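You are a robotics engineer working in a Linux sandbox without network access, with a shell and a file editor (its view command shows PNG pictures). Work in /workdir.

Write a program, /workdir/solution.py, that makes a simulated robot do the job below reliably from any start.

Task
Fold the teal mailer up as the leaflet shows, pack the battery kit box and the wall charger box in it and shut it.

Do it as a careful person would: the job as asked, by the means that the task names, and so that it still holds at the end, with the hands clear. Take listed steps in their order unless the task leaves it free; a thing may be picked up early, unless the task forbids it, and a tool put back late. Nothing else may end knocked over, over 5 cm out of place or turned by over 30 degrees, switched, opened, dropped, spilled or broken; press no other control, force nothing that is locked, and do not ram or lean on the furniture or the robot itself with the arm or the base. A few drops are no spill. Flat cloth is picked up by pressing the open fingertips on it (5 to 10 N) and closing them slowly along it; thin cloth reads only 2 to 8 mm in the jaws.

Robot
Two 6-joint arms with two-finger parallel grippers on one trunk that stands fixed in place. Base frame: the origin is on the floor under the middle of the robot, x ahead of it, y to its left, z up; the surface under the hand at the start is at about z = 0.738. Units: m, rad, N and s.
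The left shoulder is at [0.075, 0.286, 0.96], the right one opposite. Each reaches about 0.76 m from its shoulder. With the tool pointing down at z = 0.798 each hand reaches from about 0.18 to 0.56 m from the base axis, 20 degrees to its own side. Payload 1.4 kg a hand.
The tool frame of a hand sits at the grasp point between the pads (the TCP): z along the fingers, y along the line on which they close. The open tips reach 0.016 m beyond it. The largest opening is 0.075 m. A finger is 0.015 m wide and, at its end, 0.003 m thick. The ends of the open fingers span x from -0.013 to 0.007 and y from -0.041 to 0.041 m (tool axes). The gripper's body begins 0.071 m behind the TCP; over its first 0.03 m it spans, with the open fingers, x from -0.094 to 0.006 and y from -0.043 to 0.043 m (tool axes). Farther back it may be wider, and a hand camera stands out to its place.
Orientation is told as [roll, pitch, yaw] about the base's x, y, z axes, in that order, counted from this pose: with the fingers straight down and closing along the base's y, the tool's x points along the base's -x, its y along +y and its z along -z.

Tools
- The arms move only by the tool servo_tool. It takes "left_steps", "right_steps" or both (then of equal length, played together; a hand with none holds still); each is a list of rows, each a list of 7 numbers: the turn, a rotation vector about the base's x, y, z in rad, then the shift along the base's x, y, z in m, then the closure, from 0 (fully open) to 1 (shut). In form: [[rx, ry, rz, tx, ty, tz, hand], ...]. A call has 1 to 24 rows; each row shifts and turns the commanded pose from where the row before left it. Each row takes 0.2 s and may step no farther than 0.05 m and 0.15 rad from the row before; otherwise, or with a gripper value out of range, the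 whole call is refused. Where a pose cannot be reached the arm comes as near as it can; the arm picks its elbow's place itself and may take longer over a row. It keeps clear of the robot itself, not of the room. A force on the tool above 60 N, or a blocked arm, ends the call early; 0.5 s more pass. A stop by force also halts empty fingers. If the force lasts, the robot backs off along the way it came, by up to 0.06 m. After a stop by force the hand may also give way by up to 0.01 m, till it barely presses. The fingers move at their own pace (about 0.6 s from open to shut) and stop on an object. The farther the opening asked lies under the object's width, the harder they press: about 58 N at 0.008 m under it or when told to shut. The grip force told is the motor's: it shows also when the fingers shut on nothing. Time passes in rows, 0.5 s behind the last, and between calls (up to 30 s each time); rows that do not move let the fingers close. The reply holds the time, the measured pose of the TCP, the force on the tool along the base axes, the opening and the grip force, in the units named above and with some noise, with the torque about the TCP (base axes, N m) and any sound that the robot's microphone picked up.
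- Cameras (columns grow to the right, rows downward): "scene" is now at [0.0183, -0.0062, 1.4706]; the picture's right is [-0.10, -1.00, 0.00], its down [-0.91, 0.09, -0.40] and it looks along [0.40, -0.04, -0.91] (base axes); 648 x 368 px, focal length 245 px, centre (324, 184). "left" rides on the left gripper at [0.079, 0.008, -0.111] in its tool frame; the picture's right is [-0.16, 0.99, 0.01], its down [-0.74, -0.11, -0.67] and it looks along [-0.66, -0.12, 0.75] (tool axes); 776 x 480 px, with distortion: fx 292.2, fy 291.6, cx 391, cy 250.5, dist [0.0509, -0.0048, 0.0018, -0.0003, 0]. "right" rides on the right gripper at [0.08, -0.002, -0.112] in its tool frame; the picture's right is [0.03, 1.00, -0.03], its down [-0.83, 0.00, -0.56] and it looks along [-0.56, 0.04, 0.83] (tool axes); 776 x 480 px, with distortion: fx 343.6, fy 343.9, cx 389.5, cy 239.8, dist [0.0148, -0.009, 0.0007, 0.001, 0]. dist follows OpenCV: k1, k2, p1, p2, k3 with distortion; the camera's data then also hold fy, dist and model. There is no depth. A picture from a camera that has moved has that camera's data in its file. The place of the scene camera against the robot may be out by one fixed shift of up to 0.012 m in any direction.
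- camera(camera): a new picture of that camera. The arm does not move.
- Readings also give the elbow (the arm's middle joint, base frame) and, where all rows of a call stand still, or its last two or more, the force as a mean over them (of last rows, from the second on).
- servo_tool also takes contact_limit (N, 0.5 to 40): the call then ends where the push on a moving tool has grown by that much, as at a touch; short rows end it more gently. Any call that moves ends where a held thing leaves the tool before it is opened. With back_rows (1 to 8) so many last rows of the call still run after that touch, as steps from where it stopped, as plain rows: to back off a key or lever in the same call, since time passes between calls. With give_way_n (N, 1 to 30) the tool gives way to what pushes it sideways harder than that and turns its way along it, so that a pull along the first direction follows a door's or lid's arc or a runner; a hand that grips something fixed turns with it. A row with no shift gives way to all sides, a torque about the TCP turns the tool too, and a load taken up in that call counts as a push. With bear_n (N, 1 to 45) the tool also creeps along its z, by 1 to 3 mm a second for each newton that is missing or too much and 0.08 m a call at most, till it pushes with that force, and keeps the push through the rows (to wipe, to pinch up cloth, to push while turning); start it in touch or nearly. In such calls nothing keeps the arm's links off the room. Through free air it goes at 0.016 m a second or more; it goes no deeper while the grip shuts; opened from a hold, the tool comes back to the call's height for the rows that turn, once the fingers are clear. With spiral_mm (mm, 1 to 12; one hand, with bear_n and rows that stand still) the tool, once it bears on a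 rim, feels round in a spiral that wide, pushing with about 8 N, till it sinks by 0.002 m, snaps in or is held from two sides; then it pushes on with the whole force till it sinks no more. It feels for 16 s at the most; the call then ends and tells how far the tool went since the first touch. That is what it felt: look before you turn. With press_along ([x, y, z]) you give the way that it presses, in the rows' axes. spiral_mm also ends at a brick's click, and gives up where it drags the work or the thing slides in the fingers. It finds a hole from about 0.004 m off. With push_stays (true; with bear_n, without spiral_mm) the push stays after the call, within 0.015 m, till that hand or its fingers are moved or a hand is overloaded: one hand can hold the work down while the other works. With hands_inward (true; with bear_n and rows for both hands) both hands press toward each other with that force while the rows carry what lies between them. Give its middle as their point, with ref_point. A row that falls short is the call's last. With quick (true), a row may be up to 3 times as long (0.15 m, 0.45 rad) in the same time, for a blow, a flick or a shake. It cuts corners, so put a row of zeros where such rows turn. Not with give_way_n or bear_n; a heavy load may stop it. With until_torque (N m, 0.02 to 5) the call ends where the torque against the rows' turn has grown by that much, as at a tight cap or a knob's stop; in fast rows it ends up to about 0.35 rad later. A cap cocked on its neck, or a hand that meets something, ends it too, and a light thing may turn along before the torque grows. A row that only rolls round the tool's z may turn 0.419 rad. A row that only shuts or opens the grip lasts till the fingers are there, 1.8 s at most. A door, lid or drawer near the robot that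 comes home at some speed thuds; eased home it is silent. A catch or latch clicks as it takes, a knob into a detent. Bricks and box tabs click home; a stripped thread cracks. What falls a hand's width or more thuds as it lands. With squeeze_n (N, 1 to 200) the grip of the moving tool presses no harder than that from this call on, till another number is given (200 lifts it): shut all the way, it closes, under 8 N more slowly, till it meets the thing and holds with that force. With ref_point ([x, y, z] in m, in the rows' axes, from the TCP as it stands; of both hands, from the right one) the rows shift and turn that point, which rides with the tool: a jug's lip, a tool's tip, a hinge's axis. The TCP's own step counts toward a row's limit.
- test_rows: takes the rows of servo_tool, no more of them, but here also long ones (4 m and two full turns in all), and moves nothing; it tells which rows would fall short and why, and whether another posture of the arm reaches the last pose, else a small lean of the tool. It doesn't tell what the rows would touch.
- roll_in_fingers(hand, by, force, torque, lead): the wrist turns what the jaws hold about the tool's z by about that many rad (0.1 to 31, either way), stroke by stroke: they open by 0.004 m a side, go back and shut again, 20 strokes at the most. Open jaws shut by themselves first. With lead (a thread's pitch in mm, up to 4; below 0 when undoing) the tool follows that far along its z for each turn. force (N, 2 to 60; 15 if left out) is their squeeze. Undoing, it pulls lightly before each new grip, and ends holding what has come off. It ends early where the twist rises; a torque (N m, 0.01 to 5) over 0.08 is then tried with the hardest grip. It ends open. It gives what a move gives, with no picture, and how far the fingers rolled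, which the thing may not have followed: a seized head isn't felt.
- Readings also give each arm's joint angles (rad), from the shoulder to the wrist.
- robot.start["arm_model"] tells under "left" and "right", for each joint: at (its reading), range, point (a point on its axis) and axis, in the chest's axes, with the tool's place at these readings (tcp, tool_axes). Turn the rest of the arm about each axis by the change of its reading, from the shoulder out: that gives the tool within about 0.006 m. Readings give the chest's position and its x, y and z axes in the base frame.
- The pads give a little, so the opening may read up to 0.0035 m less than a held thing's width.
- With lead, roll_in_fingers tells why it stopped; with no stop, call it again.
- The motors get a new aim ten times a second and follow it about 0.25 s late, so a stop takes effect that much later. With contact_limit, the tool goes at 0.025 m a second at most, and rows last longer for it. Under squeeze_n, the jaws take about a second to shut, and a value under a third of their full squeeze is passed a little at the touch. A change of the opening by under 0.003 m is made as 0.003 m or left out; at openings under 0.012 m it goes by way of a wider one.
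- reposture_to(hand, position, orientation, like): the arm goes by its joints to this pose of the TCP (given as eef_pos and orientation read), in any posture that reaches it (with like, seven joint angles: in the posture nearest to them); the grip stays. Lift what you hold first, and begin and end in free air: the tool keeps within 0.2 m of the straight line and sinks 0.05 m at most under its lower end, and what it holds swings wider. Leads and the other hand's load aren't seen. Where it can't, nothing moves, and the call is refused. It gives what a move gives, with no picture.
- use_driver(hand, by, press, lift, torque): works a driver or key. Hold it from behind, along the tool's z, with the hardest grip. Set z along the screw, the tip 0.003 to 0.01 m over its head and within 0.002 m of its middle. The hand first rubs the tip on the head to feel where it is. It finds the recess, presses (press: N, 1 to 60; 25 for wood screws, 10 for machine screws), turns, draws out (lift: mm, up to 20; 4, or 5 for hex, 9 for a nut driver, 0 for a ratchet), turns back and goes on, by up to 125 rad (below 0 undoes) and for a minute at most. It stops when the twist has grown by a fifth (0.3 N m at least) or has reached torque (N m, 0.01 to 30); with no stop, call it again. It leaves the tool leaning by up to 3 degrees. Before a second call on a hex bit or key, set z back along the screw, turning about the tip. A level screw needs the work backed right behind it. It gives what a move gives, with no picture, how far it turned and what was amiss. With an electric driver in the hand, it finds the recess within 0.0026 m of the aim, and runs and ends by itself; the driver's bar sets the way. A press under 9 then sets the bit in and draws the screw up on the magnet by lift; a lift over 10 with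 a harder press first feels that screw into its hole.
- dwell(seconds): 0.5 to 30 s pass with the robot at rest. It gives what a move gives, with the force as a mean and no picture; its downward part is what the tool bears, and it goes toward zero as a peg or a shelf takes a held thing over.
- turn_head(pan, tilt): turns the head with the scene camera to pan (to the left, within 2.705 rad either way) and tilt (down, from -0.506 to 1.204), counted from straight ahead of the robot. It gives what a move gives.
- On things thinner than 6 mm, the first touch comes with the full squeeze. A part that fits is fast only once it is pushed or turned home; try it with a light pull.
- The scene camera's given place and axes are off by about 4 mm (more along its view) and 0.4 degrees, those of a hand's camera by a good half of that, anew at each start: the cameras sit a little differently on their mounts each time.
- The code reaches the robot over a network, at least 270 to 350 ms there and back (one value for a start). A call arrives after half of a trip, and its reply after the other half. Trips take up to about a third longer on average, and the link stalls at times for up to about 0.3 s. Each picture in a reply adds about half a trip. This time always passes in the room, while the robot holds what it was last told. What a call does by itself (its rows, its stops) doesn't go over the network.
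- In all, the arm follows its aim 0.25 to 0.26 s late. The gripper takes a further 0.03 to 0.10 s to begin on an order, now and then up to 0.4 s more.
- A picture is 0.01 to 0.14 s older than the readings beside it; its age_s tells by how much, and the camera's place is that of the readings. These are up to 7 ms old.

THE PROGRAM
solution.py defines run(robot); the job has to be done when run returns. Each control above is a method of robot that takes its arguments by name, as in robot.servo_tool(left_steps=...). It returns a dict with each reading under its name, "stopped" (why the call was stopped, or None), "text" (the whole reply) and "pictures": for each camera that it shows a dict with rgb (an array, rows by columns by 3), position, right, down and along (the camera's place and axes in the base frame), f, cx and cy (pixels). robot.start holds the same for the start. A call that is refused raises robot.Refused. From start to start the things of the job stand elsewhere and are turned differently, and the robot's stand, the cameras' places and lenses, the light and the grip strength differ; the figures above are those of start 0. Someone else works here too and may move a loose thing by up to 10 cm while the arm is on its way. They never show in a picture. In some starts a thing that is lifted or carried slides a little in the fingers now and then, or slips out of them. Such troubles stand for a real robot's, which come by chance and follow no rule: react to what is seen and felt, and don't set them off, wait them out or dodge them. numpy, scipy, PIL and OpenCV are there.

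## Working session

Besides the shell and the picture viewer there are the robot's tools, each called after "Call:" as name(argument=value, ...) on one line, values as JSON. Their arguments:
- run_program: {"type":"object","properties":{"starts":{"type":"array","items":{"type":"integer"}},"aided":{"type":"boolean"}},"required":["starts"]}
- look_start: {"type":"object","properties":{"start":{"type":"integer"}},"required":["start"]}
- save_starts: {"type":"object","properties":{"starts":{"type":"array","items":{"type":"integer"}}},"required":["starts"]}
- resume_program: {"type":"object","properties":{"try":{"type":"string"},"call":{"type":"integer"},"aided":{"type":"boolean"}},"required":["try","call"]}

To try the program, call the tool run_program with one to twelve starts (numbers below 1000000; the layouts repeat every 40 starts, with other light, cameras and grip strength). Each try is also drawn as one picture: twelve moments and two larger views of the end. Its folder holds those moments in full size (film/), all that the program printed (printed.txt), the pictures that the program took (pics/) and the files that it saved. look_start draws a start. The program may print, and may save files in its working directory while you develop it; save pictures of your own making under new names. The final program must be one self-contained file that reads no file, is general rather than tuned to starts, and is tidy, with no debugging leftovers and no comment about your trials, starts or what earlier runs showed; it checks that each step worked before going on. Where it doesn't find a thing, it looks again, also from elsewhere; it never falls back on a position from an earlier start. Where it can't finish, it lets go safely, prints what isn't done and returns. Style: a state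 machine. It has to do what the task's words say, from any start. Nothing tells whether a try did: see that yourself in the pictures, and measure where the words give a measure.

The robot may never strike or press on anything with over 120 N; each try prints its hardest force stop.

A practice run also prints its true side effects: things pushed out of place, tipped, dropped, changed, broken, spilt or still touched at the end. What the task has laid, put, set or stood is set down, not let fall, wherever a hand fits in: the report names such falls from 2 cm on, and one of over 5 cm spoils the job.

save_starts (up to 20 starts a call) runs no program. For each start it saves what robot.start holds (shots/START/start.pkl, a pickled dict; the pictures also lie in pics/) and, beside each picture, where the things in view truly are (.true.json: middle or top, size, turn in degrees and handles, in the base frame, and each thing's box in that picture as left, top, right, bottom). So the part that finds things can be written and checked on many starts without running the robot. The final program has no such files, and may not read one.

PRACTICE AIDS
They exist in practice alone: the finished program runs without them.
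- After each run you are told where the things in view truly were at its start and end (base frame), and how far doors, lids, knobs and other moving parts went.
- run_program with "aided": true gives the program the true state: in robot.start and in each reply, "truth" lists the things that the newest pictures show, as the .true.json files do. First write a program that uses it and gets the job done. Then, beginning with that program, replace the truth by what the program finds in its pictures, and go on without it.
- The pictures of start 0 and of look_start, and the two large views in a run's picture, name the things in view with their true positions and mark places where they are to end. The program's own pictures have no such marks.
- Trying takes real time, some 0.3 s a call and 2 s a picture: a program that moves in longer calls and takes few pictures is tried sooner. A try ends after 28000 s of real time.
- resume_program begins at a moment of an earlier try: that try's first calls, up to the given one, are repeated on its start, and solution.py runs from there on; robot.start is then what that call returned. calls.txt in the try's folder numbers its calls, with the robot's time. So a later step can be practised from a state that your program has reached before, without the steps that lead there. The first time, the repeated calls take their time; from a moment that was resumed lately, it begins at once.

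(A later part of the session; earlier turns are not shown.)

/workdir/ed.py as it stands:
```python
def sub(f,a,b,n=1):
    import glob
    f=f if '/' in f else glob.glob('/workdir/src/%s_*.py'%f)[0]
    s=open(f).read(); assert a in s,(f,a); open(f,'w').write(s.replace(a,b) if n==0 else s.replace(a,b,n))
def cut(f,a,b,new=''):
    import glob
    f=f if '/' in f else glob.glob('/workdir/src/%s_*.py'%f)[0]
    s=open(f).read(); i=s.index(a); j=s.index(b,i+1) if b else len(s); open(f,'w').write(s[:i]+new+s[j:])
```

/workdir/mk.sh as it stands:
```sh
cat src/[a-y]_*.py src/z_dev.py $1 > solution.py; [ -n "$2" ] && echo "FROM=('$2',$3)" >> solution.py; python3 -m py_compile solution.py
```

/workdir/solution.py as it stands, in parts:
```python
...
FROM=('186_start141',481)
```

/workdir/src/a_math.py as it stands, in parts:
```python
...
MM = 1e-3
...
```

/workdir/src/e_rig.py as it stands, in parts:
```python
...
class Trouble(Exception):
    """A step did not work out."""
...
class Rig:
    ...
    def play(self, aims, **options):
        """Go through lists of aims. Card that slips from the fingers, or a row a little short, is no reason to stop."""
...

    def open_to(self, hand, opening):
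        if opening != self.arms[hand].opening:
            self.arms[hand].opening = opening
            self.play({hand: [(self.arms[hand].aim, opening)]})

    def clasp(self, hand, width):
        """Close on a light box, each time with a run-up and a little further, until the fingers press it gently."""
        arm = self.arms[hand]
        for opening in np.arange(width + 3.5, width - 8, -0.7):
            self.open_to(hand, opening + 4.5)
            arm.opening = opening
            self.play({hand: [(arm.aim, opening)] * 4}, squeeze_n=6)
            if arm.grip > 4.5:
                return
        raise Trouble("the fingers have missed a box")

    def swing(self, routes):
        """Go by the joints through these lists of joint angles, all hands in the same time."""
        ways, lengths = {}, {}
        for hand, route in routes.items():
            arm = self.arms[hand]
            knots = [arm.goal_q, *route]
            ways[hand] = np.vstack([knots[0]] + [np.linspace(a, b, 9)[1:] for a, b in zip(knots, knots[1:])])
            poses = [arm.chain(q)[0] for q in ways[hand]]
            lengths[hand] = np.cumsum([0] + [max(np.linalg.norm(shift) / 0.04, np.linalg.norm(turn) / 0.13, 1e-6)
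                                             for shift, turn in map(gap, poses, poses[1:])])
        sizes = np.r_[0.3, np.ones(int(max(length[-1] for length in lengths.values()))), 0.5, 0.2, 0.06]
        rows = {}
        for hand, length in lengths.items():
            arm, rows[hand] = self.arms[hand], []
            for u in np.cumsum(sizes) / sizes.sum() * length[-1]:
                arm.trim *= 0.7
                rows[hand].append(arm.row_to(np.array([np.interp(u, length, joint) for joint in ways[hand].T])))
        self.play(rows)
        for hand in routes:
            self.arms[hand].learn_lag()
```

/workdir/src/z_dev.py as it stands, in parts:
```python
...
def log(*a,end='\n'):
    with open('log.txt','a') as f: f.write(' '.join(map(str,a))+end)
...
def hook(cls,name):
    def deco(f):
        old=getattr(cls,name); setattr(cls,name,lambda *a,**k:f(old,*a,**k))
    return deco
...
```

```bash
cd /workdir && for r in 093_start23 109_start23 162_start84; do grep -B2 -A1 crack runs/$r/log.txt | cut -c1-200 | head -8; grep -n "squeeze_n" runs/$r/solution.py | grep -v "=200" | cut -c1-200; done; for r in 110 111 112; do head -c 1500 runs/$r*/log.txt | cut -c1-400; done
```

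```text
91 PLAN slide_carton r[187,46]  0s
  box w 530,-10 -152 was 538,-15 -152
   [113] heard: crack
127 PLAN drag l[-41,154,83,-9,9] r[1,135,38,19,-1]  3s
2250:        rig.open_to(hand, 0, squeeze_n=12)
 116 saw 0.92   0s
 122 saw 0.93   0s
   [141] heard: crack
  box w 350,-505 157 was 340,-500 -30
2285:        rig.open_to(hand, 0, squeeze_n=7)
484 PLAN drag l[-30,42,25]  0s
 499 saw 0.70 @426,69/-3.5  0s
   [537] heard: crack
553 PLAN twist_wing l[3,222,50,20] r[-30,42,25]  0s
860:            self.move({hand: [replace(pressed, opening=0, pause=12)]}, squeeze_n=2)
2454:        rig.open_to(hand, 0, squeeze_n=7)
resumed /workdir/runs/109_start9/ck_0156_.pkl
156 PLAN hold_back l[106,60,90,-15,5]  0s
507,195,754 3,-1,31 410,-1,1017 -4,-2,-3 None []
   [161] right hand out of reach, approached as far as the arm can: row 1 (row 1: joint 4 at its end (1 is at the shoul
507,195,754 2,-1,31 414,-11,1048 -3,-1,-3 None ['right hand out of reach, approached as far as the arm can: row 1 (row 1: joint 4 at its end (1 is at the shoulder); short by 0.017 m and 0.0 rad)']
507,195,754 2,-0,30 412,-13,1047 -2,-1,-0 None []
507,195,754 3,-1,30 412,-13,1047 -2,-1,-0 None []
END clear 163 real 9 cpu 1
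==> runs/111_start40/log.txt <==
  box b 333,-158 95 
  box w 265,-281 -32 
cal [0.5 0.3 0.4 0.3 0.4 0.2 0.4 0.6] [0.2 0.3 0.3 0.3 0.4 0.5 0.3 0.1]
  box b 594,-305 0 was 600,-300 0
63 PLAN drag l[20,-12] r[75,24]  2s
   [76] stopped in row 2 (right hand): the arm was blocked (hand on something outside); the commanded pose is now the 
In state place: stopped in row 2 (right hand): the arm was blocked (hand on something outside); the commanded pose is now the measured one
 83 saw 0.91 @364,162/-5.4  1s
 90 saw 0.96   1s
90 PLAN drag l[30,5] r[34,4]  1s
 107 saw 0.92 @358,184/29.1  1s
cal [0.5 0.5 0.6 0.4 0.7 0.1 0.5 0.7 0.5 0.5 0.4 0.4 0.7 0.7 0.4 0.2] [0.5 0.3 0.4 0.6 0.5 0.7 0.4 0.2 0.5 0.5 0.6 0.5 0.3 0.4 0.3 0.3]
143 PLAN lift_front r[68,18] l[106,7,73,5,17]  3s
 163 saw 0.92  tilt7.8 B=8 1s
163 PLAN drag l[30,5] r[30,5]  1s
 180 saw 0.93 @365,192/24.9 tilt6.3 1s
180 PLAN raise_front r[67,71,24,-13,-18]R3@8 l[107,76,75,-1,12]  7s
 198 saw 0.93 @377,194/26.1  F=40 B=25 2s
198 PLAN drag r[42,7,66]  1s
 213 saw 0.94 @377,145/-4.1  1s
213 PLAN raise_back r[199,134,3,18,68,182,120,16,5,71] l[4,-1,60,26,-25]  8s
 225 saw 0.95   B=43 1s
225 PLAN drag r[45,15,62]  0s
 240 saw 0.93 @423,75/1.5  1s
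240 PLAN crease_back l[188,125,14,31,68,6,14,67,134,82,0,-13,22]R6@0 r[0,200,85,35]  29s
 260 saw 0.94   B=83 lBE=-15 rBE=-13 1s
260 PLAN crease_front r[-27,104,32,-15,-34] l[31,94,104,28,-22] B3@8 5s
 275 saw 0.86   F=84 lFE=-12 rFE=-13 1s
275 PLAN crease_back_ear l[83,0,5,55,83,8,42,26,83,48,36,-19,20] r[0,200,85,35]  
==> runs/111_start41/log.txt <==
  box b 566,-137 -130 
  box w 424,-136 73 
cal [0.2 0.4 0.5 0.5 0.4 0.2 0.4 0.2] [0.9 0.5 0.9 2.3 0.3 1.2 0.7 0.3]
  box w 278,-210 -61 was 278,-219 -62
94 PLAN drag l[63,2] r[30,5]  1s
 111 saw 0.97 @342,122/2.9  1s
  box w 278,-219 -62 was 278,-210 -61
111 PLAN drag l[30,5] r[30,5]  1s
 128 saw 0.96 @341,111/15.3  0s
cal [0.3 0.5 0.5 0.5 0.6 0.3 0.5 0.3 0.5 0.4 0.4 0.3 0.4 0.5 0.5 0.4] [1.3 0.5 0.7 2.6 0.5 1.1 0.7 0.3 1.  0.4 0.8 1.2 0.7 0.5 0.5 0.5]
164 PLAN lift_front r[70,20] l[106,35,78,4,15]  3s
 182 saw 0.97  tilt8.5 B=9 1s
182 PLAN drag l[30,5] r[30,5]  1s
 198 saw 0.97 @375,73/1.6  0s
198 PLAN drag l[30,5] r[30,5]  0s
 216 saw 0.96 @375,120/3.6  1s
216 PLAN drag l[30,5] r[30,5]  0s
 232 saw 0.97 @372,69/2.3 tilt1.5 1s
232 PLAN raise_front l[56,72,14,-14,-27] r[108,76,87,10,-2]  4s
 252 saw 0.89 @374,71/1.1  F=44 B=27 1s
252 PLAN drag r[45,15,62]  0s
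 269 saw 0.96 @410,117/-0.3  0s
269 PLAN raise_back r[203,131,21,33,59,182,120,5,2,76]M3@2 l[4,-1,59,26,-25]  5s
 281 saw 0.95   B=43 1s
281 PLAN crease_back r[189,123,17,20,73,26,15,69,133,83,2,0,22]M3@7 l[0,201,84,36]  11s
 299 saw 0.95   B=82 lBE=-18 rBE=-18 1s
299 PLAN crease_back r[186,123,14,17,67,21,10,71,134,82,-14,-6,28]M3@6 l[-2,200,87,36]  7s
 318 saw 0.94   B=87 0s
318 PLAN crease_front r[-39,113,39,-26,-33] l[30,93,82,32,-17]R4@2 B5@5 16s
 335 saw 0.87   F=83 rFE=-4 1s
335 PLAN crease_back_ear l[83,-1,4,47,83,28,48,35,83,12,38,-20,20] r[0,200,85,35]  3s
 351 saw 0.88   B=76 lBE=84 1s
351 PLAN twist_front_ea
==> runs/111_start49/log.txt <==
  box b 362,-178 -141 
  box w 614,-175 112 
cal [0.2 0.5 0.4 0.4 0.2 0.4 0.4 0.2] [0.2 0.3 0.2 0.2 0.3 0.5 0.3 0.2]
63 PLAN draw_carton r[32]  0s
66 PLAN draw_carton r[32]  0s
  box w 506,-211 111 was 514,-205 112
96 PLAN drag l[30,5] r[29,6]  1s
 114 saw 0.96 @406,113/4.7  1s
114 PLAN lift_front r[68,17] l[103,67,60,15,25]  4s
 131 saw 0.95  tilt8.1 B=8 0s
131 PLAN raise_front r[59,74,26,-20,-17] l[106,61,66,10,6]  6s
 149 saw 0.92 @429,104/4.5  F=38 B=26 1s
149 PLAN raise_back r[194,136,0,24,60,182,121,10,6,72] l[4,-1,60,25,-24]  6s
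 162 saw 0.96   B=43 1s
162 PLAN crease_back l[186,125,-4,12,73,8,15,70,134,83,-13,-13,33]M3@10 r[-3,202,100,37]  29s
 179 saw 0.95   B=77 lid=9 1s
179 PLAN crease_back l[185,124,-8,33,67,30,30,69,134,82,-2,0,27]M3@6 r[0,200,90,35]  8s
 198 saw 0.92   B=85 lBE=-4(-10) 1s
198 PLAN crease_front r[-23,84,40,-18,-10] l[19,98,69,39,-8]R9@2 M3@0 B11@9 16s
 215 saw 0.88 @442,111/12.5  F=76 lFE=-17 rBE=-10 1s
215 PLAN drag l[45,15,76]  0s
 229 saw 0.89 @427,85/-0.0  lBE=-11 0s
229 PLAN crease_front l[-31,90,37,-12,-14] r[18,97,97,35,-13]R11@2 M6@1 B6@0 10s
 244 saw 0.84   F=86 rFE=-16 1s
244 PLAN crease_back_ear l[84,-6,15,64,83,16,48,22,83,58,39,-27,20] r[0,200,85,35]  1s
 260 saw 0.87   B=70 lBE=86 1s
260 PLAN twist_front_ear l[0,15] r[0,200,85,35]  0s
 278 saw 0.88   lFE=84 1s
278 PLAN crease_back_ear r[83,3,2,54,83,8,35,29,83,48,35,-15,20] l[0,200,85,35]  0s
 293 saw 0.87 @453,92/6.9  rBE=63 rW=62 2s
293 PLAN drag l[45,15,84]  0s
 308 saw 0.85 @431
==> runs/111_start52/log.txt <==
  box b 602,-60 -136 
  box w 304,-104 165 
cal [0.2 0.3 0.1 0.3 0.3 0.3 0.5 0.3] [0.3 0.3 0.2 0.3 0.5 0.3 0.4 0.1]
  box b 365,-407 90 was 360,-400 -90
93 PLAN drag l[32,4] r[96,6]  0s
 109 saw 0.93 @377,83/-23.3  1s
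cal [0.3 0.2 0.2 0.2 0.4 0.3 0.6 0.3 0.3 0.4 0.3 0.5 0.2 0.2 0.4 0.2] [0.4 0.5 0.2 0.4 0.5 0.2 0.3 0.2 0.4 0.3 0.2 0.3 0.5 0.5 0.3 0.1]
145 PLAN lift_front l[47,14] r[106,47,91,-1,-6]  3s
 163 saw 0.93  tilt7.6 B=8 0s
163 PLAN drag l[30,5] r[30,5]  0s
 178 saw 0.92 @389,99/-1.2  1s
178 PLAN drag l[30,5] r[30,5]  0s
 196 saw 0.96 @375,160/4.8  1s
196 PLAN raise_front r[59,74,25,-20,-16] l[106,68,74,8,19]  6s
 215 saw 0.92 @387,158/6.8  F=42 B=26 2s
215 PLAN drag r[45,15,62]  0s
 229 saw 0.94 @415,174/0.1  1s
229 PLAN raise_back r[201,133,0,15,67,182,115,12,5,78] l[4,-1,60,26,-26]  8s
 241 saw 0.93   B=43 1s
241 PLAN crease_back r[186,123,15,20,69,20,12,70,134,82,19,2,41]M3@7 l[4,199,73,40]  13s
 260 saw 0.93   B=81 lBE=-2(-8) rBE=-1(-8) 1s
260 PLAN crease_back r[186,122,14,17,67,23,15,71,134,82,-12,-10,34] l[3,203,82,36]  11s
 279 saw 0.93   rBE=-3(-9) 1s
279 PLAN crease_front r[-25,109,26,-16,-25] l[43,96,69,38,-12] B3@8 4s
 296 saw 0.88   F=85 lFE=-6(-10) lBE=-9 rFE=-11 1s
296 PLAN crease_back_ear l[82,-20,4,62,83,14,52,26,83,34,28,-16,1] r[0,200,85,35]  9s
 311 saw 0.89   B=69 lBE=83 1s
311 PLAN twist_front_ear l[0,15] r[0,200,85,35]  0s
 329 saw 0.90   lFE=85 2s
329 PLAN crease_back_ear r[83,6,3,52,83,9,35,28,83,48,35,-15,20] l[0,200,84,35]  1s
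 344 saw 0.90 
==> runs/111_start58/log.txt <==
  box w 405,-110 138 
cal [0.2 0.3 0.4 0.3 0.5 0.3 0.4 0.5] [0.6 0.4 0.9 0.5 0.6 0.5 0.7 0.5]
  box b 301,-167 106 
   [84] stopped in row 5 (right hand): the held thing left the tool; the commanded pose is now the measured one
In state clear: stopped in row 5 (right hand): the held thing left the tool; the commanded pose is now the measured one
 91 saw 0.75   F=78 0s
  box w 407,-107 138 was 405,-106 0
 99 saw 0.79   F=-1 0s
   [115] stopped in row 5 (right hand): the held thing left the tool; the commanded pose is now the measured one
In state clear: stopped in row 5 (right hand): the held thing left the tool; the commanded pose is now the measured one
 122 saw 0.81   F=76 0s
  box w 410,-103 140 was 407,-105 0
 130 saw 0.80   F=-0 0s
In state clear: the wall charger box has been moved
 144 saw 0.80   F=77 0s
  box w 484,-96 140 was 411,-100 -40
 150 saw 0.79   F=-0 1s
181 PLAN drag l[40,-2] r[40,4]  1s
 197 saw 0.88 @337,65/-24.6  1s
cal [0.2 0.1 0.5 0.3 0.6 0.3 0.5 0.5 0.2 0.4 0.3 0.4 0.5 0.2 0.4 0.3] [0.9 0.5 0.7 1.  0.9 0.5 0.5 0.4 0.8 0.4 0.4 1.2 0.7 0.4 0.4 0.6]
233 PLAN lift_front l[83,23] r[106,40,92,-9,2]  4s
 252 saw 0.88   B=-0 1s
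252 PLAN lift_front l[83,23] r[106,42,94,-9,1]  4s
 271 saw 0.87   B=-0 1s
271 PLAN drag l[30,5] r[49,6]  1s
 287 saw 0.85 @341,111/-33.2  0s
287 PLAN lift_front l[82,4] r[106,73,100,-12,-1]  3s
 304 saw 0.86 @345,112/-34.6  B=-1 0s
304 PLAN drag l[30,5] r[96,5]  1s
 319 saw 0.86 @345,81/-31.4  0s
319 PLAN lift_front l[60,15] r[108,68,7
==> runs/111_start63/log.txt <==
  box b 318,5 82 
  box w 643,69 -152 
cal [0.2 0.1 0.4 0.4 0.2 0.4 0.3 0.3] [0.4 0.6 0.3 0.6 0.4 0.4 0.3 0.3]
65 PLAN draw_carton l[45]  0s
68 PLAN draw_carton l[48]  0s
71 PLAN draw_carton l[48]  0s
In state clear: the mailer has been moved
 112 saw 0.93 @321,348/1.0  0s
 119 saw 0.91   0s
154 PLAN drag l[30,5] r[-25,-13]  1s
 174 saw 0.95 @366,150/12.9  1s
cal [0.5 0.3 0.5 0.7 0.3 0.5 0.3 0.2 0.5 0.5 0.3 0.3 0.3 0.4 0.4 0.2] [0.4 0.7 0.3 0.7 0.4 0.4 0.4 0.3 0.6 0.2 0.2 0.7 0.3 0.3 0.5 0.2]
210 PLAN lift_front r[67,20] l[106,60,79,8,11]  4s
 229 saw 0.94  tilt8.5 B=9 1s
229 PLAN drag l[30,5] r[30,5]  1s
 245 saw 0.95 @403,87/11.3 tilt5.8 1s
245 PLAN drag l[30,5] r[30,5]  1s
 263 saw 0.94 @381,96/14.1 tilt5.7 1s
263 PLAN raise_front r[66,74,26,-18,-34] l[108,57,95,1,17]  6s
 282 saw 0.93 @391,96/16.2  F=39 B=27 1s
282 PLAN drag r[46,18,67]  1s
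In state place: the fingers have caught something
 302 saw 0.95 @383,86/-0.3 tilt20.6 F=44 1s
 308 saw 0.96  tilt20.7 1s
308 PLAN hold_base l[7,1,78,29,-16]  0s
 317 saw 0.95 @378,86/-0.3  0s
317 PLAN drag l[46,12,70]  0s
 336 saw 0.96 @419,44/-4.3  0s
336 PLAN raise_back r[217,130,9,15,57,183,122,7,8,74] l[4,0,60,25,-23]  7s
 348 saw 0.95   B=42 1s
348 PLAN crease_back r[186,123,16,16,71,18,12,70,134,82,-9,-11,28] l[0,200,85,35]  7s
 364 saw 0.93   B=74 lid=7 lBE=-9 rBE=-3(-9) 1s
364 PLAN crease_back r[186,121,14,16,67,24,9,67,134,82,-8,-5,27] l[0,200,88,35]  7s
 383 saw 0.90   B=87 rBE=-5(-13) 1s
383 PLAN crease_front r[-26,81,38,-17
==> runs/111_start70/log.txt <==
  box b 446,-89 -144 
  box w 624,-122 98 
cal [0.3 0.3 0.2 0.3 0.3 0.5 0.5 0.2] [0.4 0.5 0.6 1.2 0.5 0.3 0.8 0.4]
64 PLAN draw_carton r[33]  0s
67 PLAN draw_carton r[34]  0s
  box w 500,-158 98 was 494,-162 98
108 PLAN drag l[30,5] r[30,5]  1s
 125 saw 0.97 @412,110/7.1  0s
125 PLAN lift_front r[66,19] l[106,67,72,2,8]  3s
 142 saw 0.95 @415,108/8.6 tilt6.5 B=7 1s
142 PLAN raise_front r[47,73,18,-15,-21] l[107,93,69,2,8]  6s
 160 saw 0.91 @435,93/3.4  F=39 B=24 2s
160 PLAN raise_back l[202,134,4,28,66,176,121,24,23,68] r[5,0,60,25,-22]  4s
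 172 saw 0.95 @437,92/2.1  B=45 1s
172 PLAN crease_back r[185,124,22,32,64,3,7,73,133,82,-4,0,28]M3@2 l[-1,201,98,37]  15s
 192 saw 0.95 @430,91/0.4  B=80 1s
192 PLAN crease_back r[185,123,-1,39,62,41,29,69,134,81,1,0,54]M3@6 l[0,200,87,36]  16s
 211 saw 0.94   1s
211 PLAN crease_front r[-28,103,31,-23,-29] l[28,94,65,34,-4] B3@7 22s
 227 saw 0.85   F=83 lFE=-7(-10) rFE=-11 1s
227 PLAN crease_back_ear l[83,-11,16,60,83,12,41,27,83,56,40,-19,20] r[0,200,85,35]  2s
 242 saw 0.86   B=68 lBE=82 1s
242 PLAN twist_front_ear l[0,15] r[0,200,85,35]  0s
 260 saw 0.86   lFE=84 1s
260 PLAN crease_back_ear r[83,3,5,50,83,10,35,28,83,48,35,-15,20] l[0,200,85,35]  0s
 274 saw 0.86   rBE=84 2s
274 PLAN twist_front_ear r[2,18] l[0,200,85,35]  0s
 292 saw 0.87 @424,92/-0.4  rFE=85 2s
292 PLAN lift_side l[0,12] r[-12,35,45,26,12]  0s
 310 saw 0.87   lT=7(2) lI=8(16) 1s
310 PLAN lift_side r[0,12] l[-12,35,45,26,12]  0s
 325 saw 0.86   lI=8(16) rT=8 rI=16(22)
==> runs/111_start77/log.txt <==
  box b 649,99 -69 
  box w 374,-111 153 
cal [0.1 0.4 0.4 0.3 0.4 0.4 0.2 0.2] [0.5 0.2 0.2 0.4 0.3 0.4 0.3 0.2]
64 PLAN draw_carton l[47]  0s
67 PLAN draw_carton l[46]  0s
106 PLAN drag l[30,5] r[30,5]  2s
 124 saw 0.95 @403,113/10.8  1s
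cal [0.4 0.5 0.5 0.4 0.4 0.4 0.1 0.1 0.4 0.4 0.3 0.4 0.2 0.3 0.4 0.2] [0.4 0.3 0.3 0.2 0.4 0.4 0.4 0.4 0.2 0.3 0.4 0.3 0.5 0.2 0.3 0.2]
160 PLAN lift_front l[65,8] r[108,71,102,14,-15]  4s
 180 saw 0.95 @404,116/9.6  B=0 1s
180 PLAN drag l[30,5] r[30,5]  0s
 198 saw 0.95   0s
198 PLAN lift_front r[61,15] l[109,36,64,12,21]  4s
 216 saw 0.95   B=-0 1s
216 PLAN drag l[30,5] r[30,5]  0s
 234 saw 0.94 @408,56/7.8  1s
234 PLAN lift_front l[55,14] r[111,74,90,13,-8]  5s
 253 saw 0.95   B=-0 1s
253 PLAN drag l[30,5] r[30,5]  0s
 271 saw 0.94 @415,53/-14.5  0s
271 PLAN lift_front l[68,8] r[109,73,87,7,-10]  2s
 290 saw 0.94 @418,55/-16.0  B=-0 1s
290 PLAN drag l[30,5] r[30,5]  0s
 308 saw 0.95 @375,56/2.5  0s
308 PLAN lift_front l[59,10] r[103,67,80,12,3]  4s
 327 saw 0.93  tilt8.5 B=8 0s
327 PLAN drag l[30,5] r[30,5]  0s
 343 saw 0.93 @406,115/-1.7 tilt6.5 1s
343 PLAN drag l[30,5] r[30,5]  0s
 361 saw 0.95 @409,90/-0.3  1s
361 PLAN raise_front r[59,75,26,-21,-13] l[107,67,85,9,10]  6s
 381 saw 0.91 @428,86/-0.8  F=39 B=26 2s
381 PLAN raise_back r[210,132,12,30,55,182,121,2,-3,73] l[4,-1,59,26,-24]  7s
 393 saw 0.95   B=44 1s
393 PLAN crease_back r[186,125,13,19,69,16,16,69,134,82,-7,-9,29] l[0,200,85,35]  7s
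 412 saw 0.94   B=83 lBE=-13 rBE=-13 1s
resumed /workdir/runs/111_start49/ck_0278_.pkl
278 PLAN crease_back_ear r[83,3,2,54,83,8,35,29,83,48,35,-15,20] l[0,200,85,35]  0s
   283 true @495,88,743/0
   285 true @495,88,743/0
   288 true @495,88,743/0
   290 true @495,88,743/0 rBE=-8
   292 true @495,88,745/0 B=79 rBE=17
   294 true @495,88,745/0 B=82 rBE=48
   296 true @495,89,761/0 B=83 lO=9 rBE=55
   298 true @495,96,784/0 B=90 lW=-9 lO=22 rBE=25 rW=-30
   300 true @492,92,771/-1 B=91 lid=15 lW=-21 lO=15 rBE=36 rW=-129
   302 true @492,92,771/-1 B=91 lid=15 lW=-22 lO=15 rBE=28 rW=-132
   304 true @483,87,760/-3 B=92 lid=15 lW=-17 lO=9 rBE=57 rW=-122
   306 true @483,86,754/-3 B=92 lW=-17 lO=6 rBE=70 rW=-93
   308 true @483,86,748/-3 B=90 lO=2 rBE=59 rW=-72
   310 true @483,86,747/-3 B=90 rBE=50 rW=-72
   312 true @483,86,747/-3 B=90 rBE=50 rW=-72
   314 true @480,86,745/-5 B=87 rBE=48 rW=-72
   316 true @480,86,745/-5 B=87 lW=-12 lO=5 rBE=43 rW=-72
 322 saw 0.75 @409,94/-6.0  B=87 lW=-2(-12) rBE=36 rW=1(-72) 1s
END clear 322 real 92 cpu 5
```

```bash
cd /workdir && cat > exp/w6.py <<'E'
MOST=1; UNTIL=lambda job: job.rig.robot.n>FROM[1]+5
@hook(Rig,'clasp')
def _(old,s,hand,width):
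    a=s.arms[hand]
    def go(op,rows=1,**k):
        a.opening=op; s.play({hand:[(a.aim,a.opening)]*rows},**k)
        log('w%.1f g%.1f|'%(a.width/MM,a.grip),end='')
    for sq,then,n in ((2,0,10),(3,0,10),(2,6,8),(4,0,10),(5,0,10),(6,0,10),(7,0,6)):
        log('\nsq',sq,then)
        for k in range(n):
            s.open_to(hand,55+k*0.7); go(0,8,squeeze_n=sq)
            if then: go(0,3,squeeze_n=then)
    raise KeyError
E
sh mk.sh exp/w6.py 186_start141 481
```

```text
(no output)
```

Call:
resume_program(try="186_start141", call=481)

```text
start 141: the program ran to its end; ended at 1516 s after 147 calls; force stops 0; side effects: post charger broken; post charger is still touched; picture: runs/189_start141/film.png
truly, at the start (base frame, m): teal mailer middle [0.416, 0.169, 0.746], turned -80.0 degrees; battery kit box middle [0.618, -0.127, 0.754], turned -136.0 degrees; teal mailer inside top [0.42, 0.17, 0.747], turned -80.0 degrees; wall charger box middle [0.44, -0.171, 0.758], turned 89.0 degrees; teal mailer front wall middle [0.317, 0.151, 0.746], turned to 0.0 degrees (shut 90.0, open 0.0); teal mailer right front ear middle [0.342, 0.018, 0.746], turned to -0.0 degrees (shut 90.0, open 0.0); teal mailer left front ear middle [0.293, 0.284, 0.746], turned to -0.0 degrees (shut 90.0, open 0.0); teal mailer right outer wall middle [0.442, 0.029, 0.746], turned to 0.0 degrees (shut 90.0, open 0.0); teal mailer left outer wall middle [0.39, 0.31, 0.746], turned to 0.0 degrees (shut 90.0, open 0.0); teal mailer right wall top middle [0.449, -0.009, 0.746], turned to 0.0 degrees (shut 90.0, open 0.0); teal mailer back wall middle [0.515, 0.188, 0.746], turned to -0.0 degrees (shut 90.0, open 0.0); teal mailer left wall top middle [0.383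, 0.347, 0.746], turned to 0.0 degrees (shut 90.0, open 0.0); teal mailer right inner wall middle [0.456, -0.045, 0.746], turned to 0.0 degrees (shut 90.0, open 0.0); teal mailer right back ear middle [0.539, 0.055, 0.746], turned to 0.0 degrees (shut 90.0, open 0.0); teal mailer left inner wall middle [0.376, 0.384, 0.746], turned to 0.0 degrees (shut 90.0, open 0.0); lens ring middle [0.595, -0.409, 0.76], turned -79.0 degrees
truly, at the end (base frame, m): teal mailer middle [0.424, 0.077, 0.746], turned -87.0 degrees; battery kit box middle [0.373, -0.463, 0.754], turned 90.0 degrees; teal mailer inside top [0.428, 0.078, 0.747], turned -87.0 degrees; wall charger box middle [0.411, -0.362, 0.758], turned 0.0 degrees; camera module middle [0.583, -0.347, 0.762], turned -79.0 degrees; vibration motor middle [0.632, -0.34, 0.762], turned -79.0 degrees; sim reader middle [0.642, -0.398, 0.762], turned -79.0 degrees; yellow cloth middle [0.299, 0.618, 0.763], its own corners [[0.374, 0.656, 0.751], [0.345, 0.582, 0.747], [0.224, 0.572, 0.745], [0.227, 0.714, 0.747]], 29% lying open; parts carrier middle [0.649, -0.374, 0.753], turned -79.0 degrees; loudspeaker middle [0.653, -0.454, 0.762], turned -79.0 degrees; charging port board middle [0.695, -0.317, 0.762], turned -79.0 degrees; logic board middle [0.685, -0.266, 0.762], turned -79.0 degrees; phone battery pack middle [0.706, -0.38, 0.763], turned -79.0 degrees; teal mailer right front ear middle [0.394, -0.03, 0.78], turned to 89.6 degrees (shut 90.0, open 0.0); teal mailer right outer wall middle [0.431, -0.031, 0.781], turned to 89.6 degrees (shut 90.0, open 0.0); charging coil middle [0.721, -0.458, 0.76], turned -79.0 degrees
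truly, parts that move: teal mailer front wall turns from 90 (shut) to 0 (open) degrees: 0 at the start, 0 to 89.1 on the way, 89.1 at the end; teal mailer right front ear turns from 90 (shut) to 0 (open) degrees: -0 at the start, -0 to 89.6 on the way, 89.6 at the end; teal mailer left front ear turns from 90 (shut) to 0 (open) degrees: -0 at the start, -0 to 89.6 on the way, 89.6 at the end; teal mailer right outer wall turns from 90 (shut) to 0 (open) degrees: 0 at the start, 0 to 89.6 on the way, 89.6 at the end; teal mailer left outer wall turns from 90 (shut) to 0 (open) degrees: 0 at the start, 0 to 89.6 on the way, 89.6 at the end; teal mailer right wall top turns from 90 (shut) to 0 (open) degrees: 0 at the start, 0 to 93.6 on the way, 93.6 at the end; teal mailer back wall turns from 90 (shut) to 0 (open) degrees: -0 at the start, -0 to 89.1 on the way, 89.1 at the end; teal mailer left wall top turns from 90 (shut) to 0 (open) degrees: 0 at the start, 0 to 94 on the way, 94 at the end
```

```bash
cd /workdir && grep -v "^ *File\|^    [a-z~^ ]" runs/189*/log.txt | cut -c1-400 | head -40
```

```text
resumed /workdir/runs/186_start141/ck_0481_.pkl

sq 2 0
w46.6 g4.4|w47.0 g2.3|w46.0 g4.5|w46.0 g4.7|w46.3 g1.8|w45.5 g4.8|w45.5 g4.8|w45.4 g4.7|w45.8 g1.9|w45.6 g3.5|
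sq 3 0
   [514] heard: crack
w45.0 g4.8|w45.0 g5.2|w45.0 g5.1|w45.4 g2.1|w44.8 g5.2|w44.6 g4.8|w44.6 g5.1|w44.6 g5.4|w44.4 g5.2|w44.4 g4.7|
sq 2 6
w44.4 g5.6|w44.4 g5.4|w44.4 g5.0|w44.4 g4.9|w44.8 g1.9|w44.3 g6.3|w44.2 g5.0|w44.2 g5.6|w44.2 g4.8|w44.2 g4.9|w44.2 g4.8|w44.2 g4.1|w44.2 g5.5|w44.2 g4.7|w44.6 g2.2|w44.2 g6.0|
sq 4 0
w44.2 g4.9|w44.2 g4.9|w43.9 g5.9|w43.8 g6.0|w43.8 g5.1|w43.9 g4.9|w43.7 g5.9|w43.6 g6.4|w43.6 g5.6|w43.4 g6.7|
sq 5 0
w43.6 g5.2|w43.4 g6.0|w43.2 g8.6|w43.6 g4.4|w43.2 g8.3|w43.4 g6.3|w43.2 g8.3|w43.4 g6.5|w43.4 g4.8|w43.3 g6.1|
sq 6 0
w43.2 g5.5|w43.2 g6.4|w43.0 g9.2|w43.3 g4.7|w43.1 g6.0|w43.1 g6.0|w43.0 g9.1|w43.0 g9.2|w43.1 g5.8|w43.0 g6.6|
sq 7 0
w42.7 g9.9|w42.7 g10.1|w43.0 g6.4|w42.8 g9.4|w42.8 g10.5|w42.8 g9.1|lution.py", line 2748, in step
KeyError

END pack 628 real 318 cpu 2
```

```bash
cd /workdir && cat > exp/w6.py <<'E'
MOST=1; UNTIL=lambda job: job.rig.robot.n>FROM[1]+5
@hook(Rig,'clasp')
def _(old,s,hand,width):
    a=s.arms[hand]; log(s.robot.truth.get('wall charger box'))
    def go(op,rows=1,**k):
        w=a.width/MM; a.opening=op; s.play({hand:[(a.aim,a.opening)]*rows},**k)
        log('%.1f>%.1f:%.1f g%.1f|'%(w,op,a.width/MM,a.grip),end=' ')
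    for sq,n in ((2,11),(6,6)):
        for k in range(n):
            log('\nsq',sq,end=' ')
            for op in np.arange(width+1+k*0.13,width-8,-0.7):
                s.open_to(hand,op+4.5); go(op,3,squeeze_n=sq)
                if a.grip>0.75*sq: break
            width=a.width/MM+0.4
            if sq==2: go(0,3,squeeze_n=6)
    raise KeyError
E
sh mk.sh exp/w6.py 186_start141 481
```

```text
(no output)
```

Call:
resume_program(try="186_start141", call=481, aided=true)

```text
start 141: the program ran to its end; ended at 1436 s after 163 calls; force stops 0; side effects: post charger broken; post charger is still touched; picture: runs/190_start141/film.png
truly, at the start (base frame, m): teal mailer middle [0.416, 0.169, 0.746], turned -80.0 degrees; battery kit box middle [0.618, -0.127, 0.754], turned -136.0 degrees; teal mailer inside top [0.42, 0.17, 0.747], turned -80.0 degrees; wall charger box middle [0.44, -0.171, 0.758], turned 89.0 degrees; teal mailer front wall middle [0.317, 0.151, 0.746], turned to 0.0 degrees (shut 90.0, open 0.0); teal mailer right front ear middle [0.342, 0.018, 0.746], turned to -0.0 degrees (shut 90.0, open 0.0); teal mailer left front ear middle [0.293, 0.284, 0.746], turned to -0.0 degrees (shut 90.0, open 0.0); teal mailer right outer wall middle [0.442, 0.029, 0.746], turned to 0.0 degrees (shut 90.0, open 0.0); teal mailer left outer wall middle [0.39, 0.31, 0.746], turned to 0.0 degrees (shut 90.0, open 0.0); teal mailer right wall top middle [0.449, -0.009, 0.746], turned to 0.0 degrees (shut 90.0, open 0.0); teal mailer back wall middle [0.515, 0.188, 0.746], turned to -0.0 degrees (shut 90.0, open 0.0); teal mailer left wall top middle [0.383, 0.347, 0.746], turned to 0.0 degrees (shut 90.0, open 0.0); teal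 mailer right inner wall middle [0.456, -0.045, 0.746], turned to 0.0 degrees (shut 90.0, open 0.0); teal mailer right back ear middle [0.539, 0.055, 0.746], turned to 0.0 degrees (shut 90.0, open 0.0); teal mailer left inner wall middle [0.376, 0.384, 0.746], turned to 0.0 degrees (shut 90.0, open 0.0); lens ring middle [0.595, -0.409, 0.76], turned -79.0 degrees
truly, at the end (base frame, m): teal mailer middle [0.424, 0.077, 0.746], turned -87.0 degrees; battery kit box middle [0.373, -0.463, 0.754], turned 90.0 degrees; teal mailer inside top [0.428, 0.078, 0.747], turned -87.0 degrees; wall charger box middle [0.411, -0.364, 0.758], turned 1.0 degrees; camera module middle [0.583, -0.347, 0.762], turned -79.0 degrees; vibration motor middle [0.632, -0.34, 0.762], turned -79.0 degrees; sim reader middle [0.642, -0.398, 0.762], turned -79.0 degrees; yellow cloth middle [0.299, 0.618, 0.763], its own corners [[0.374, 0.656, 0.751], [0.345, 0.582, 0.747], [0.224, 0.572, 0.745], [0.227, 0.714, 0.747]], 29% lying open; parts carrier middle [0.649, -0.374, 0.753], turned -79.0 degrees; loudspeaker middle [0.653, -0.454, 0.762], turned -79.0 degrees; charging port board middle [0.695, -0.317, 0.762], turned -79.0 degrees; logic board middle [0.685, -0.266, 0.762], turned -79.0 degrees; phone battery pack middle [0.706, -0.38, 0.763], turned -79.0 degrees; charging coil middle [0.721, -0.458, 0.76], turned -79.0 degrees; teal mailer right outer wall middle [0.431, -0.031, 0.781], turned to 89.6 degrees (shut 90.0, open 0.0); teal mailer right front ear middle [0.394, -0.03, 0.78], turned to 89.6 degrees (shut 90.0, open 0.0)
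truly, parts that move: teal mailer front wall turns from 90 (shut) to 0 (open) degrees: 0 at the start, 0 to 89.1 on the way, 89.1 at the end; teal mailer right front ear turns from 90 (shut) to 0 (open) degrees: -0 at the start, -0 to 89.6 on the way, 89.6 at the end; teal mailer left front ear turns from 90 (shut) to 0 (open) degrees: -0 at the start, -0 to 89.6 on the way, 89.6 at the end; teal mailer right outer wall turns from 90 (shut) to 0 (open) degrees: 0 at the start, 0 to 89.6 on the way, 89.6 at the end; teal mailer left outer wall turns from 90 (shut) to 0 (open) degrees: 0 at the start, 0 to 89.6 on the way, 89.6 at the end; teal mailer right wall top turns from 90 (shut) to 0 (open) degrees: 0 at the start, 0 to 93.6 on the way, 93.6 at the end; teal mailer back wall turns from 90 (shut) to 0 (open) degrees: -0 at the start, -0 to 89.1 on the way, 89.1 at the end; teal mailer left wall top turns from 90 (shut) to 0 (open) degrees: 0 at the start, 0 to 94 on the way, 94 at the end
```

```bash
cd /workdir && grep -v "^ *File\|^    [a-z~^ ]" runs/190*/log.txt | cut -c1-330 | head -40
```

```text
resumed /workdir/runs/186_start141/ck_0481_.pkl
{'name': 'wall charger box', 'centre': [0.41, -0.364, 0.758], 'size': [0.087, 0.049, 0.026], 'yaw': 0.0, 'tilt': 0, 'foot_top_z': [0.745, 0.771], 'n': 485}

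sq 2 54.8>50.4:49.0 g0.6| 53.9>49.7:48.5 g3.3| 48.5>0.0:47.8 g4.3| 
sq 2 54.8>50.0:48.8 g0.0| 53.8>49.3:48.2 g1.9| 48.2>0.0:47.4 g5.9| 
sq 2 54.4>49.9:50.4 g0.1| 53.4>49.2:49.4 g0.2| 53.4>48.5:47.5 g5.6| 47.5>0.0:47.5 g5.7| 
sq 2 53.5>49.3:48.0 g2.1| 48.0>0.0:47.0 g6.8| 
sq 2 54.1>49.9:48.1 g0.0| 53.6>49.2:49.6 g0.2| 52.6>48.5:48.6 g0.1| 52.6>47.8:47.4 g4.1| 47.4>0.0:47.4 g4.2| 
sq 2 53.4>49.4:47.8 g1.6| 47.8>0.0:47.0 g7.4| 
sq 2 54.0>50.0:48.0 g0.0| 54.0>49.3:48.0 g0.0| 53.0>48.6:47.5 g2.7| 47.5>0.0:46.9 g5.2| 
sq 2 53.9>49.8:47.9 g0.0| 53.9>49.1:47.9 g0.1| 52.9>48.4:49.0 g0.1| 51.8>47.7:47.9 g0.1| 51.8>47.0:46.6 g8.5| 46.6>0.0:46.6 g8.9| 
sq 2 53.6>49.0:47.8 g0.7| 52.7>48.3:48.7 g0.0| 51.7>47.6:46.9 g5.9| 46.9>0.0:46.9 g5.4| 
sq 2 53.9>49.5:49.9 g0.0| 52.9>48.8:47.3 g2.0| 47.3>0.0:46.8 g5.2| 
sq 2 54.7>50.0:50.8 g0.0| 53.8>49.3:49.7 g0.0| 52.7>48.6:47.2 g2.5| 47.2>0.0:46.6 g6.6| 
sq 6 53.5>48.6:47.9 g0.2| 52.9>47.9:47.2 g1.3| 52.2>47.2:46.8 g3.2| 50.8>46.5:46.6 g5.6| 
sq 6 52.6>48.1:49.4 g0.1| 52.6>47.4:47.0 g2.3| 51.0>46.7:48.0 g0.1|    [573] heard: crack
   [573] stopped in row 2 (right hand): the held thing left the tool; the commanded pose is now the measured one
51.0>46.0:45.7 g0.0| 49.7>45.3:46.7 g0.1| 49.7>44.6:45.7 g0.0| 48.7>43.9:44.8 g0.1| 47.8>43.2:43.7 g0.1| 46.7>42.5:43.7 g0.0| 46.7>41.8:41.3 g3.1| 45.4>41.1:40.7 g9.9| 
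sq 6 46.7>42.4:43.7 g0.0| 46.7>41.7:42.7 g0.0| 45.7>41.0:41.0 g6.3| 
sq 6 47.0>42.8:43.1 g0.0| 47.0>42.1:41.5 g2.3| 45.5>41.4:42.5 g0.1| 45.5>40.7:40.6 g0.1| 44.6>40.0:38.8 g0.0| 43.7>39.3:40.7 g0.1| 43.7>38.6:39.7 g0.0| 42.7>37.9:37.1 g2.2| 42.1>37.2:37.0 g4.1| 40.9>36.5:37.9 g0.0| 40.9>35.8:36.5 g8.1| 
sq 6 42.5>38.4:39.5 g0.1| 42.5>37.7:37.1 g1.8| 41.0>37.0:38.2 g0.1| 41.0>36.3:36.4 g0.1| 40.4>35.6:36.4 g0.0| 39.4>34.9:36.4 g0.1| 39.4>34.2:33.6 g1.7| 37.6>33.5:34.6 g0.0| 37.6>32.8:32.9 g10.1| 
sq 6 39.8>34.9:33.8 g0.0| 38.9>34.2:35.9 g0.1| 38.9>33.5:33.5 g3.2| 37.4>32.8:34.6 g0.1| 37.4>32.1:33.0 g7.7| lution.py", line 2748, in step
KeyError

END pack 644 real 209 cpu 4
```

```bash
cd /workdir && python3 - <<'E'
from ed import *
cut('e','    def clasp(self','    def swing(self','''    def clasp(self, hand, width):
        """Close on a light box, each time with a run-up and a little further, until the fingers meet it; then press it gently."""
        arm = self.arms[hand]
        for opening in np.arange(width + 3.5, width - 8, -0.7):
            self.open_to(hand, opening + 4.5)
            self.open_to(hand, opening, 3, squeeze_n=2)
            if arm.grip > 1.5:
                return self.open_to(hand, opening - 5, 3, squeeze_n=6)
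        raise Trouble("the fingers have missed a box")

''')
sub('e','''    def open_to(self, hand, opening):''','''    def open_to(self, hand, opening, rows=1, **options):''')
sub('e','''self.play({hand: [(self.arms[hand].aim, opening)]})''','''self.play({hand: [(self.arms[hand].aim, opening)] * rows}, **options)''')
E
cat > exp/w6.py <<'E'
MOST=1; UNTIL=lambda job: job.rig.robot.n>FROM[1]+5
@hook(Rig,'clasp')
def _(old,s,hand,width):
    a=s.arms[hand]
    for k in range(12):
        old(s,hand,width-2.5+0.13*k); log('w%.1f g%.1f'%(a.width/MM,a.grip),end=' | '); width=a.width/MM+0.4
E
sh mk.sh exp/w6.py 186_start141 481
```

```text
(no output)
```

Call:
resume_program(try="186_start141", call=481)

```text
start 141: the program ran to its end; ended at 1329 s after 89 calls; force stops 0; side effects: post charger broken; picture: runs/191_start141/film.png
truly, at the start (base frame, m): teal mailer middle [0.416, 0.169, 0.746], turned -80.0 degrees; battery kit box middle [0.618, -0.127, 0.754], turned -136.0 degrees; teal mailer inside top [0.42, 0.17, 0.747], turned -80.0 degrees; wall charger box middle [0.44, -0.171, 0.758], turned 89.0 degrees; teal mailer front wall middle [0.317, 0.151, 0.746], turned to 0.0 degrees (shut 90.0, open 0.0); teal mailer right front ear middle [0.342, 0.018, 0.746], turned to -0.0 degrees (shut 90.0, open 0.0); teal mailer left front ear middle [0.293, 0.284, 0.746], turned to -0.0 degrees (shut 90.0, open 0.0); teal mailer right outer wall middle [0.442, 0.029, 0.746], turned to 0.0 degrees (shut 90.0, open 0.0); teal mailer left outer wall middle [0.39, 0.31, 0.746], turned to 0.0 degrees (shut 90.0, open 0.0); teal mailer right wall top middle [0.449, -0.009, 0.746], turned to 0.0 degrees (shut 90.0, open 0.0); teal mailer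 back wall middle [0.515, 0.188, 0.746], turned to -0.0 degrees (shut 90.0, open 0.0); teal mailer left wall top middle [0.383, 0.347, 0.746], turned to 0.0 degrees (shut 90.0, open 0.0); teal mailer right inner wall middle [0.456, -0.045, 0.746], turned to 0.0 degrees (shut 90.0, open 0.0); teal mailer right back ear middle [0.539, 0.055, 0.746], turned to 0.0 degrees (shut 90.0, open 0.0); teal mailer left inner wall middle [0.376, 0.384, 0.746], turned to 0.0 degrees (shut 90.0, open 0.0); lens ring middle [0.595, -0.409, 0.76], turned -79.0 degrees
truly, at the end (base frame, m): teal mailer middle [0.424, 0.077, 0.746], turned -87.0 degrees; battery kit box middle [0.373, -0.463, 0.754], turned 90.0 degrees; teal mailer inside top [0.428, 0.078, 0.747], turned -87.0 degrees; wall charger box middle [0.426, 0.116, 0.761], turned 4.0 degrees; teal mailer right wall top middle [0.431, -0.028, 0.815], turned to 93.6 degrees (shut 90.0, open 0.0); teal mailer lid middle [0.493, 0.082, 0.88], turned to 0.1 degrees (shut 90.0, open 0.0); teal mailer right lid wing middle [0.498, -0.041, 0.881], turned to 4.6 degrees (shut 90.0, open 0.0); teal mailer tuck flap middle [0.494, 0.082, 0.976], turned to -0.0 degrees (shut 90.0, open 0.0); teal mailer right front ear middle [0.394, -0.03, 0.78], turned to 89.6 degrees (shut 90.0, open 0.0); teal mailer right inner wall middle [0.43, -0.024, 0.781], turned to 85.8 degrees (shut 90.0, open 0.0); teal mailer right outer wall middle [0.431, -0.031, 0.781], turned to 89.6 degrees (shut 90.0, open 0.0); teal mailer front wall middle [0.357, 0.074, 0.78], turned to 89.2 degrees (shut 90.0, open 0.0); teal mailer right back ear middle [0.467, -0.025, 0.78], turned to 89.6 degrees (shut 90.0, open 0.0); teal mailer back wall middle [0.491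, 0.081, 0.781], turned to 89.1 degrees (shut 90.0, open 0.0); teal mailer left wall top middle [0.418, 0.183, 0.815], turned to 94.0 degrees (shut 90.0, open 0.0); teal mailer left lid wing middle [0.485, 0.204, 0.881], turned to 1.3 degrees (shut 90.0, open 0.0)
truly, parts that move: teal mailer front wall turns from 90 (shut) to 0 (open) degrees: 0 at the start, 0 to 89.2 on the way, 89.2 at the end; teal mailer right front ear turns from 90 (shut) to 0 (open) degrees: -0 at the start, -0 to 89.6 on the way, 89.6 at the end; teal mailer left front ear turns from 90 (shut) to 0 (open) degrees: -0 at the start, -0 to 89.6 on the way, 89.6 at the end; teal mailer right outer wall turns from 90 (shut) to 0 (open) degrees: 0 at the start, 0 to 89.6 on the way, 89.6 at the end; teal mailer left outer wall turns from 90 (shut) to 0 (open) degrees: 0 at the start, 0 to 89.6 on the way, 89.6 at the end; teal mailer right wall top turns from 90 (shut) to 0 (open) degrees: 0 at the start, 0 to 93.6 on the way, 93.6 at the end; teal mailer back wall turns from 90 (shut) to 0 (open) degrees: -0 at the start, -0 to 89.1 on the way, 89.1 at the end; teal mailer left wall top turns from 90 (shut) to 0 (open) degrees: 0 at the start, 0 to 94 on the way, 94 at the end
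```

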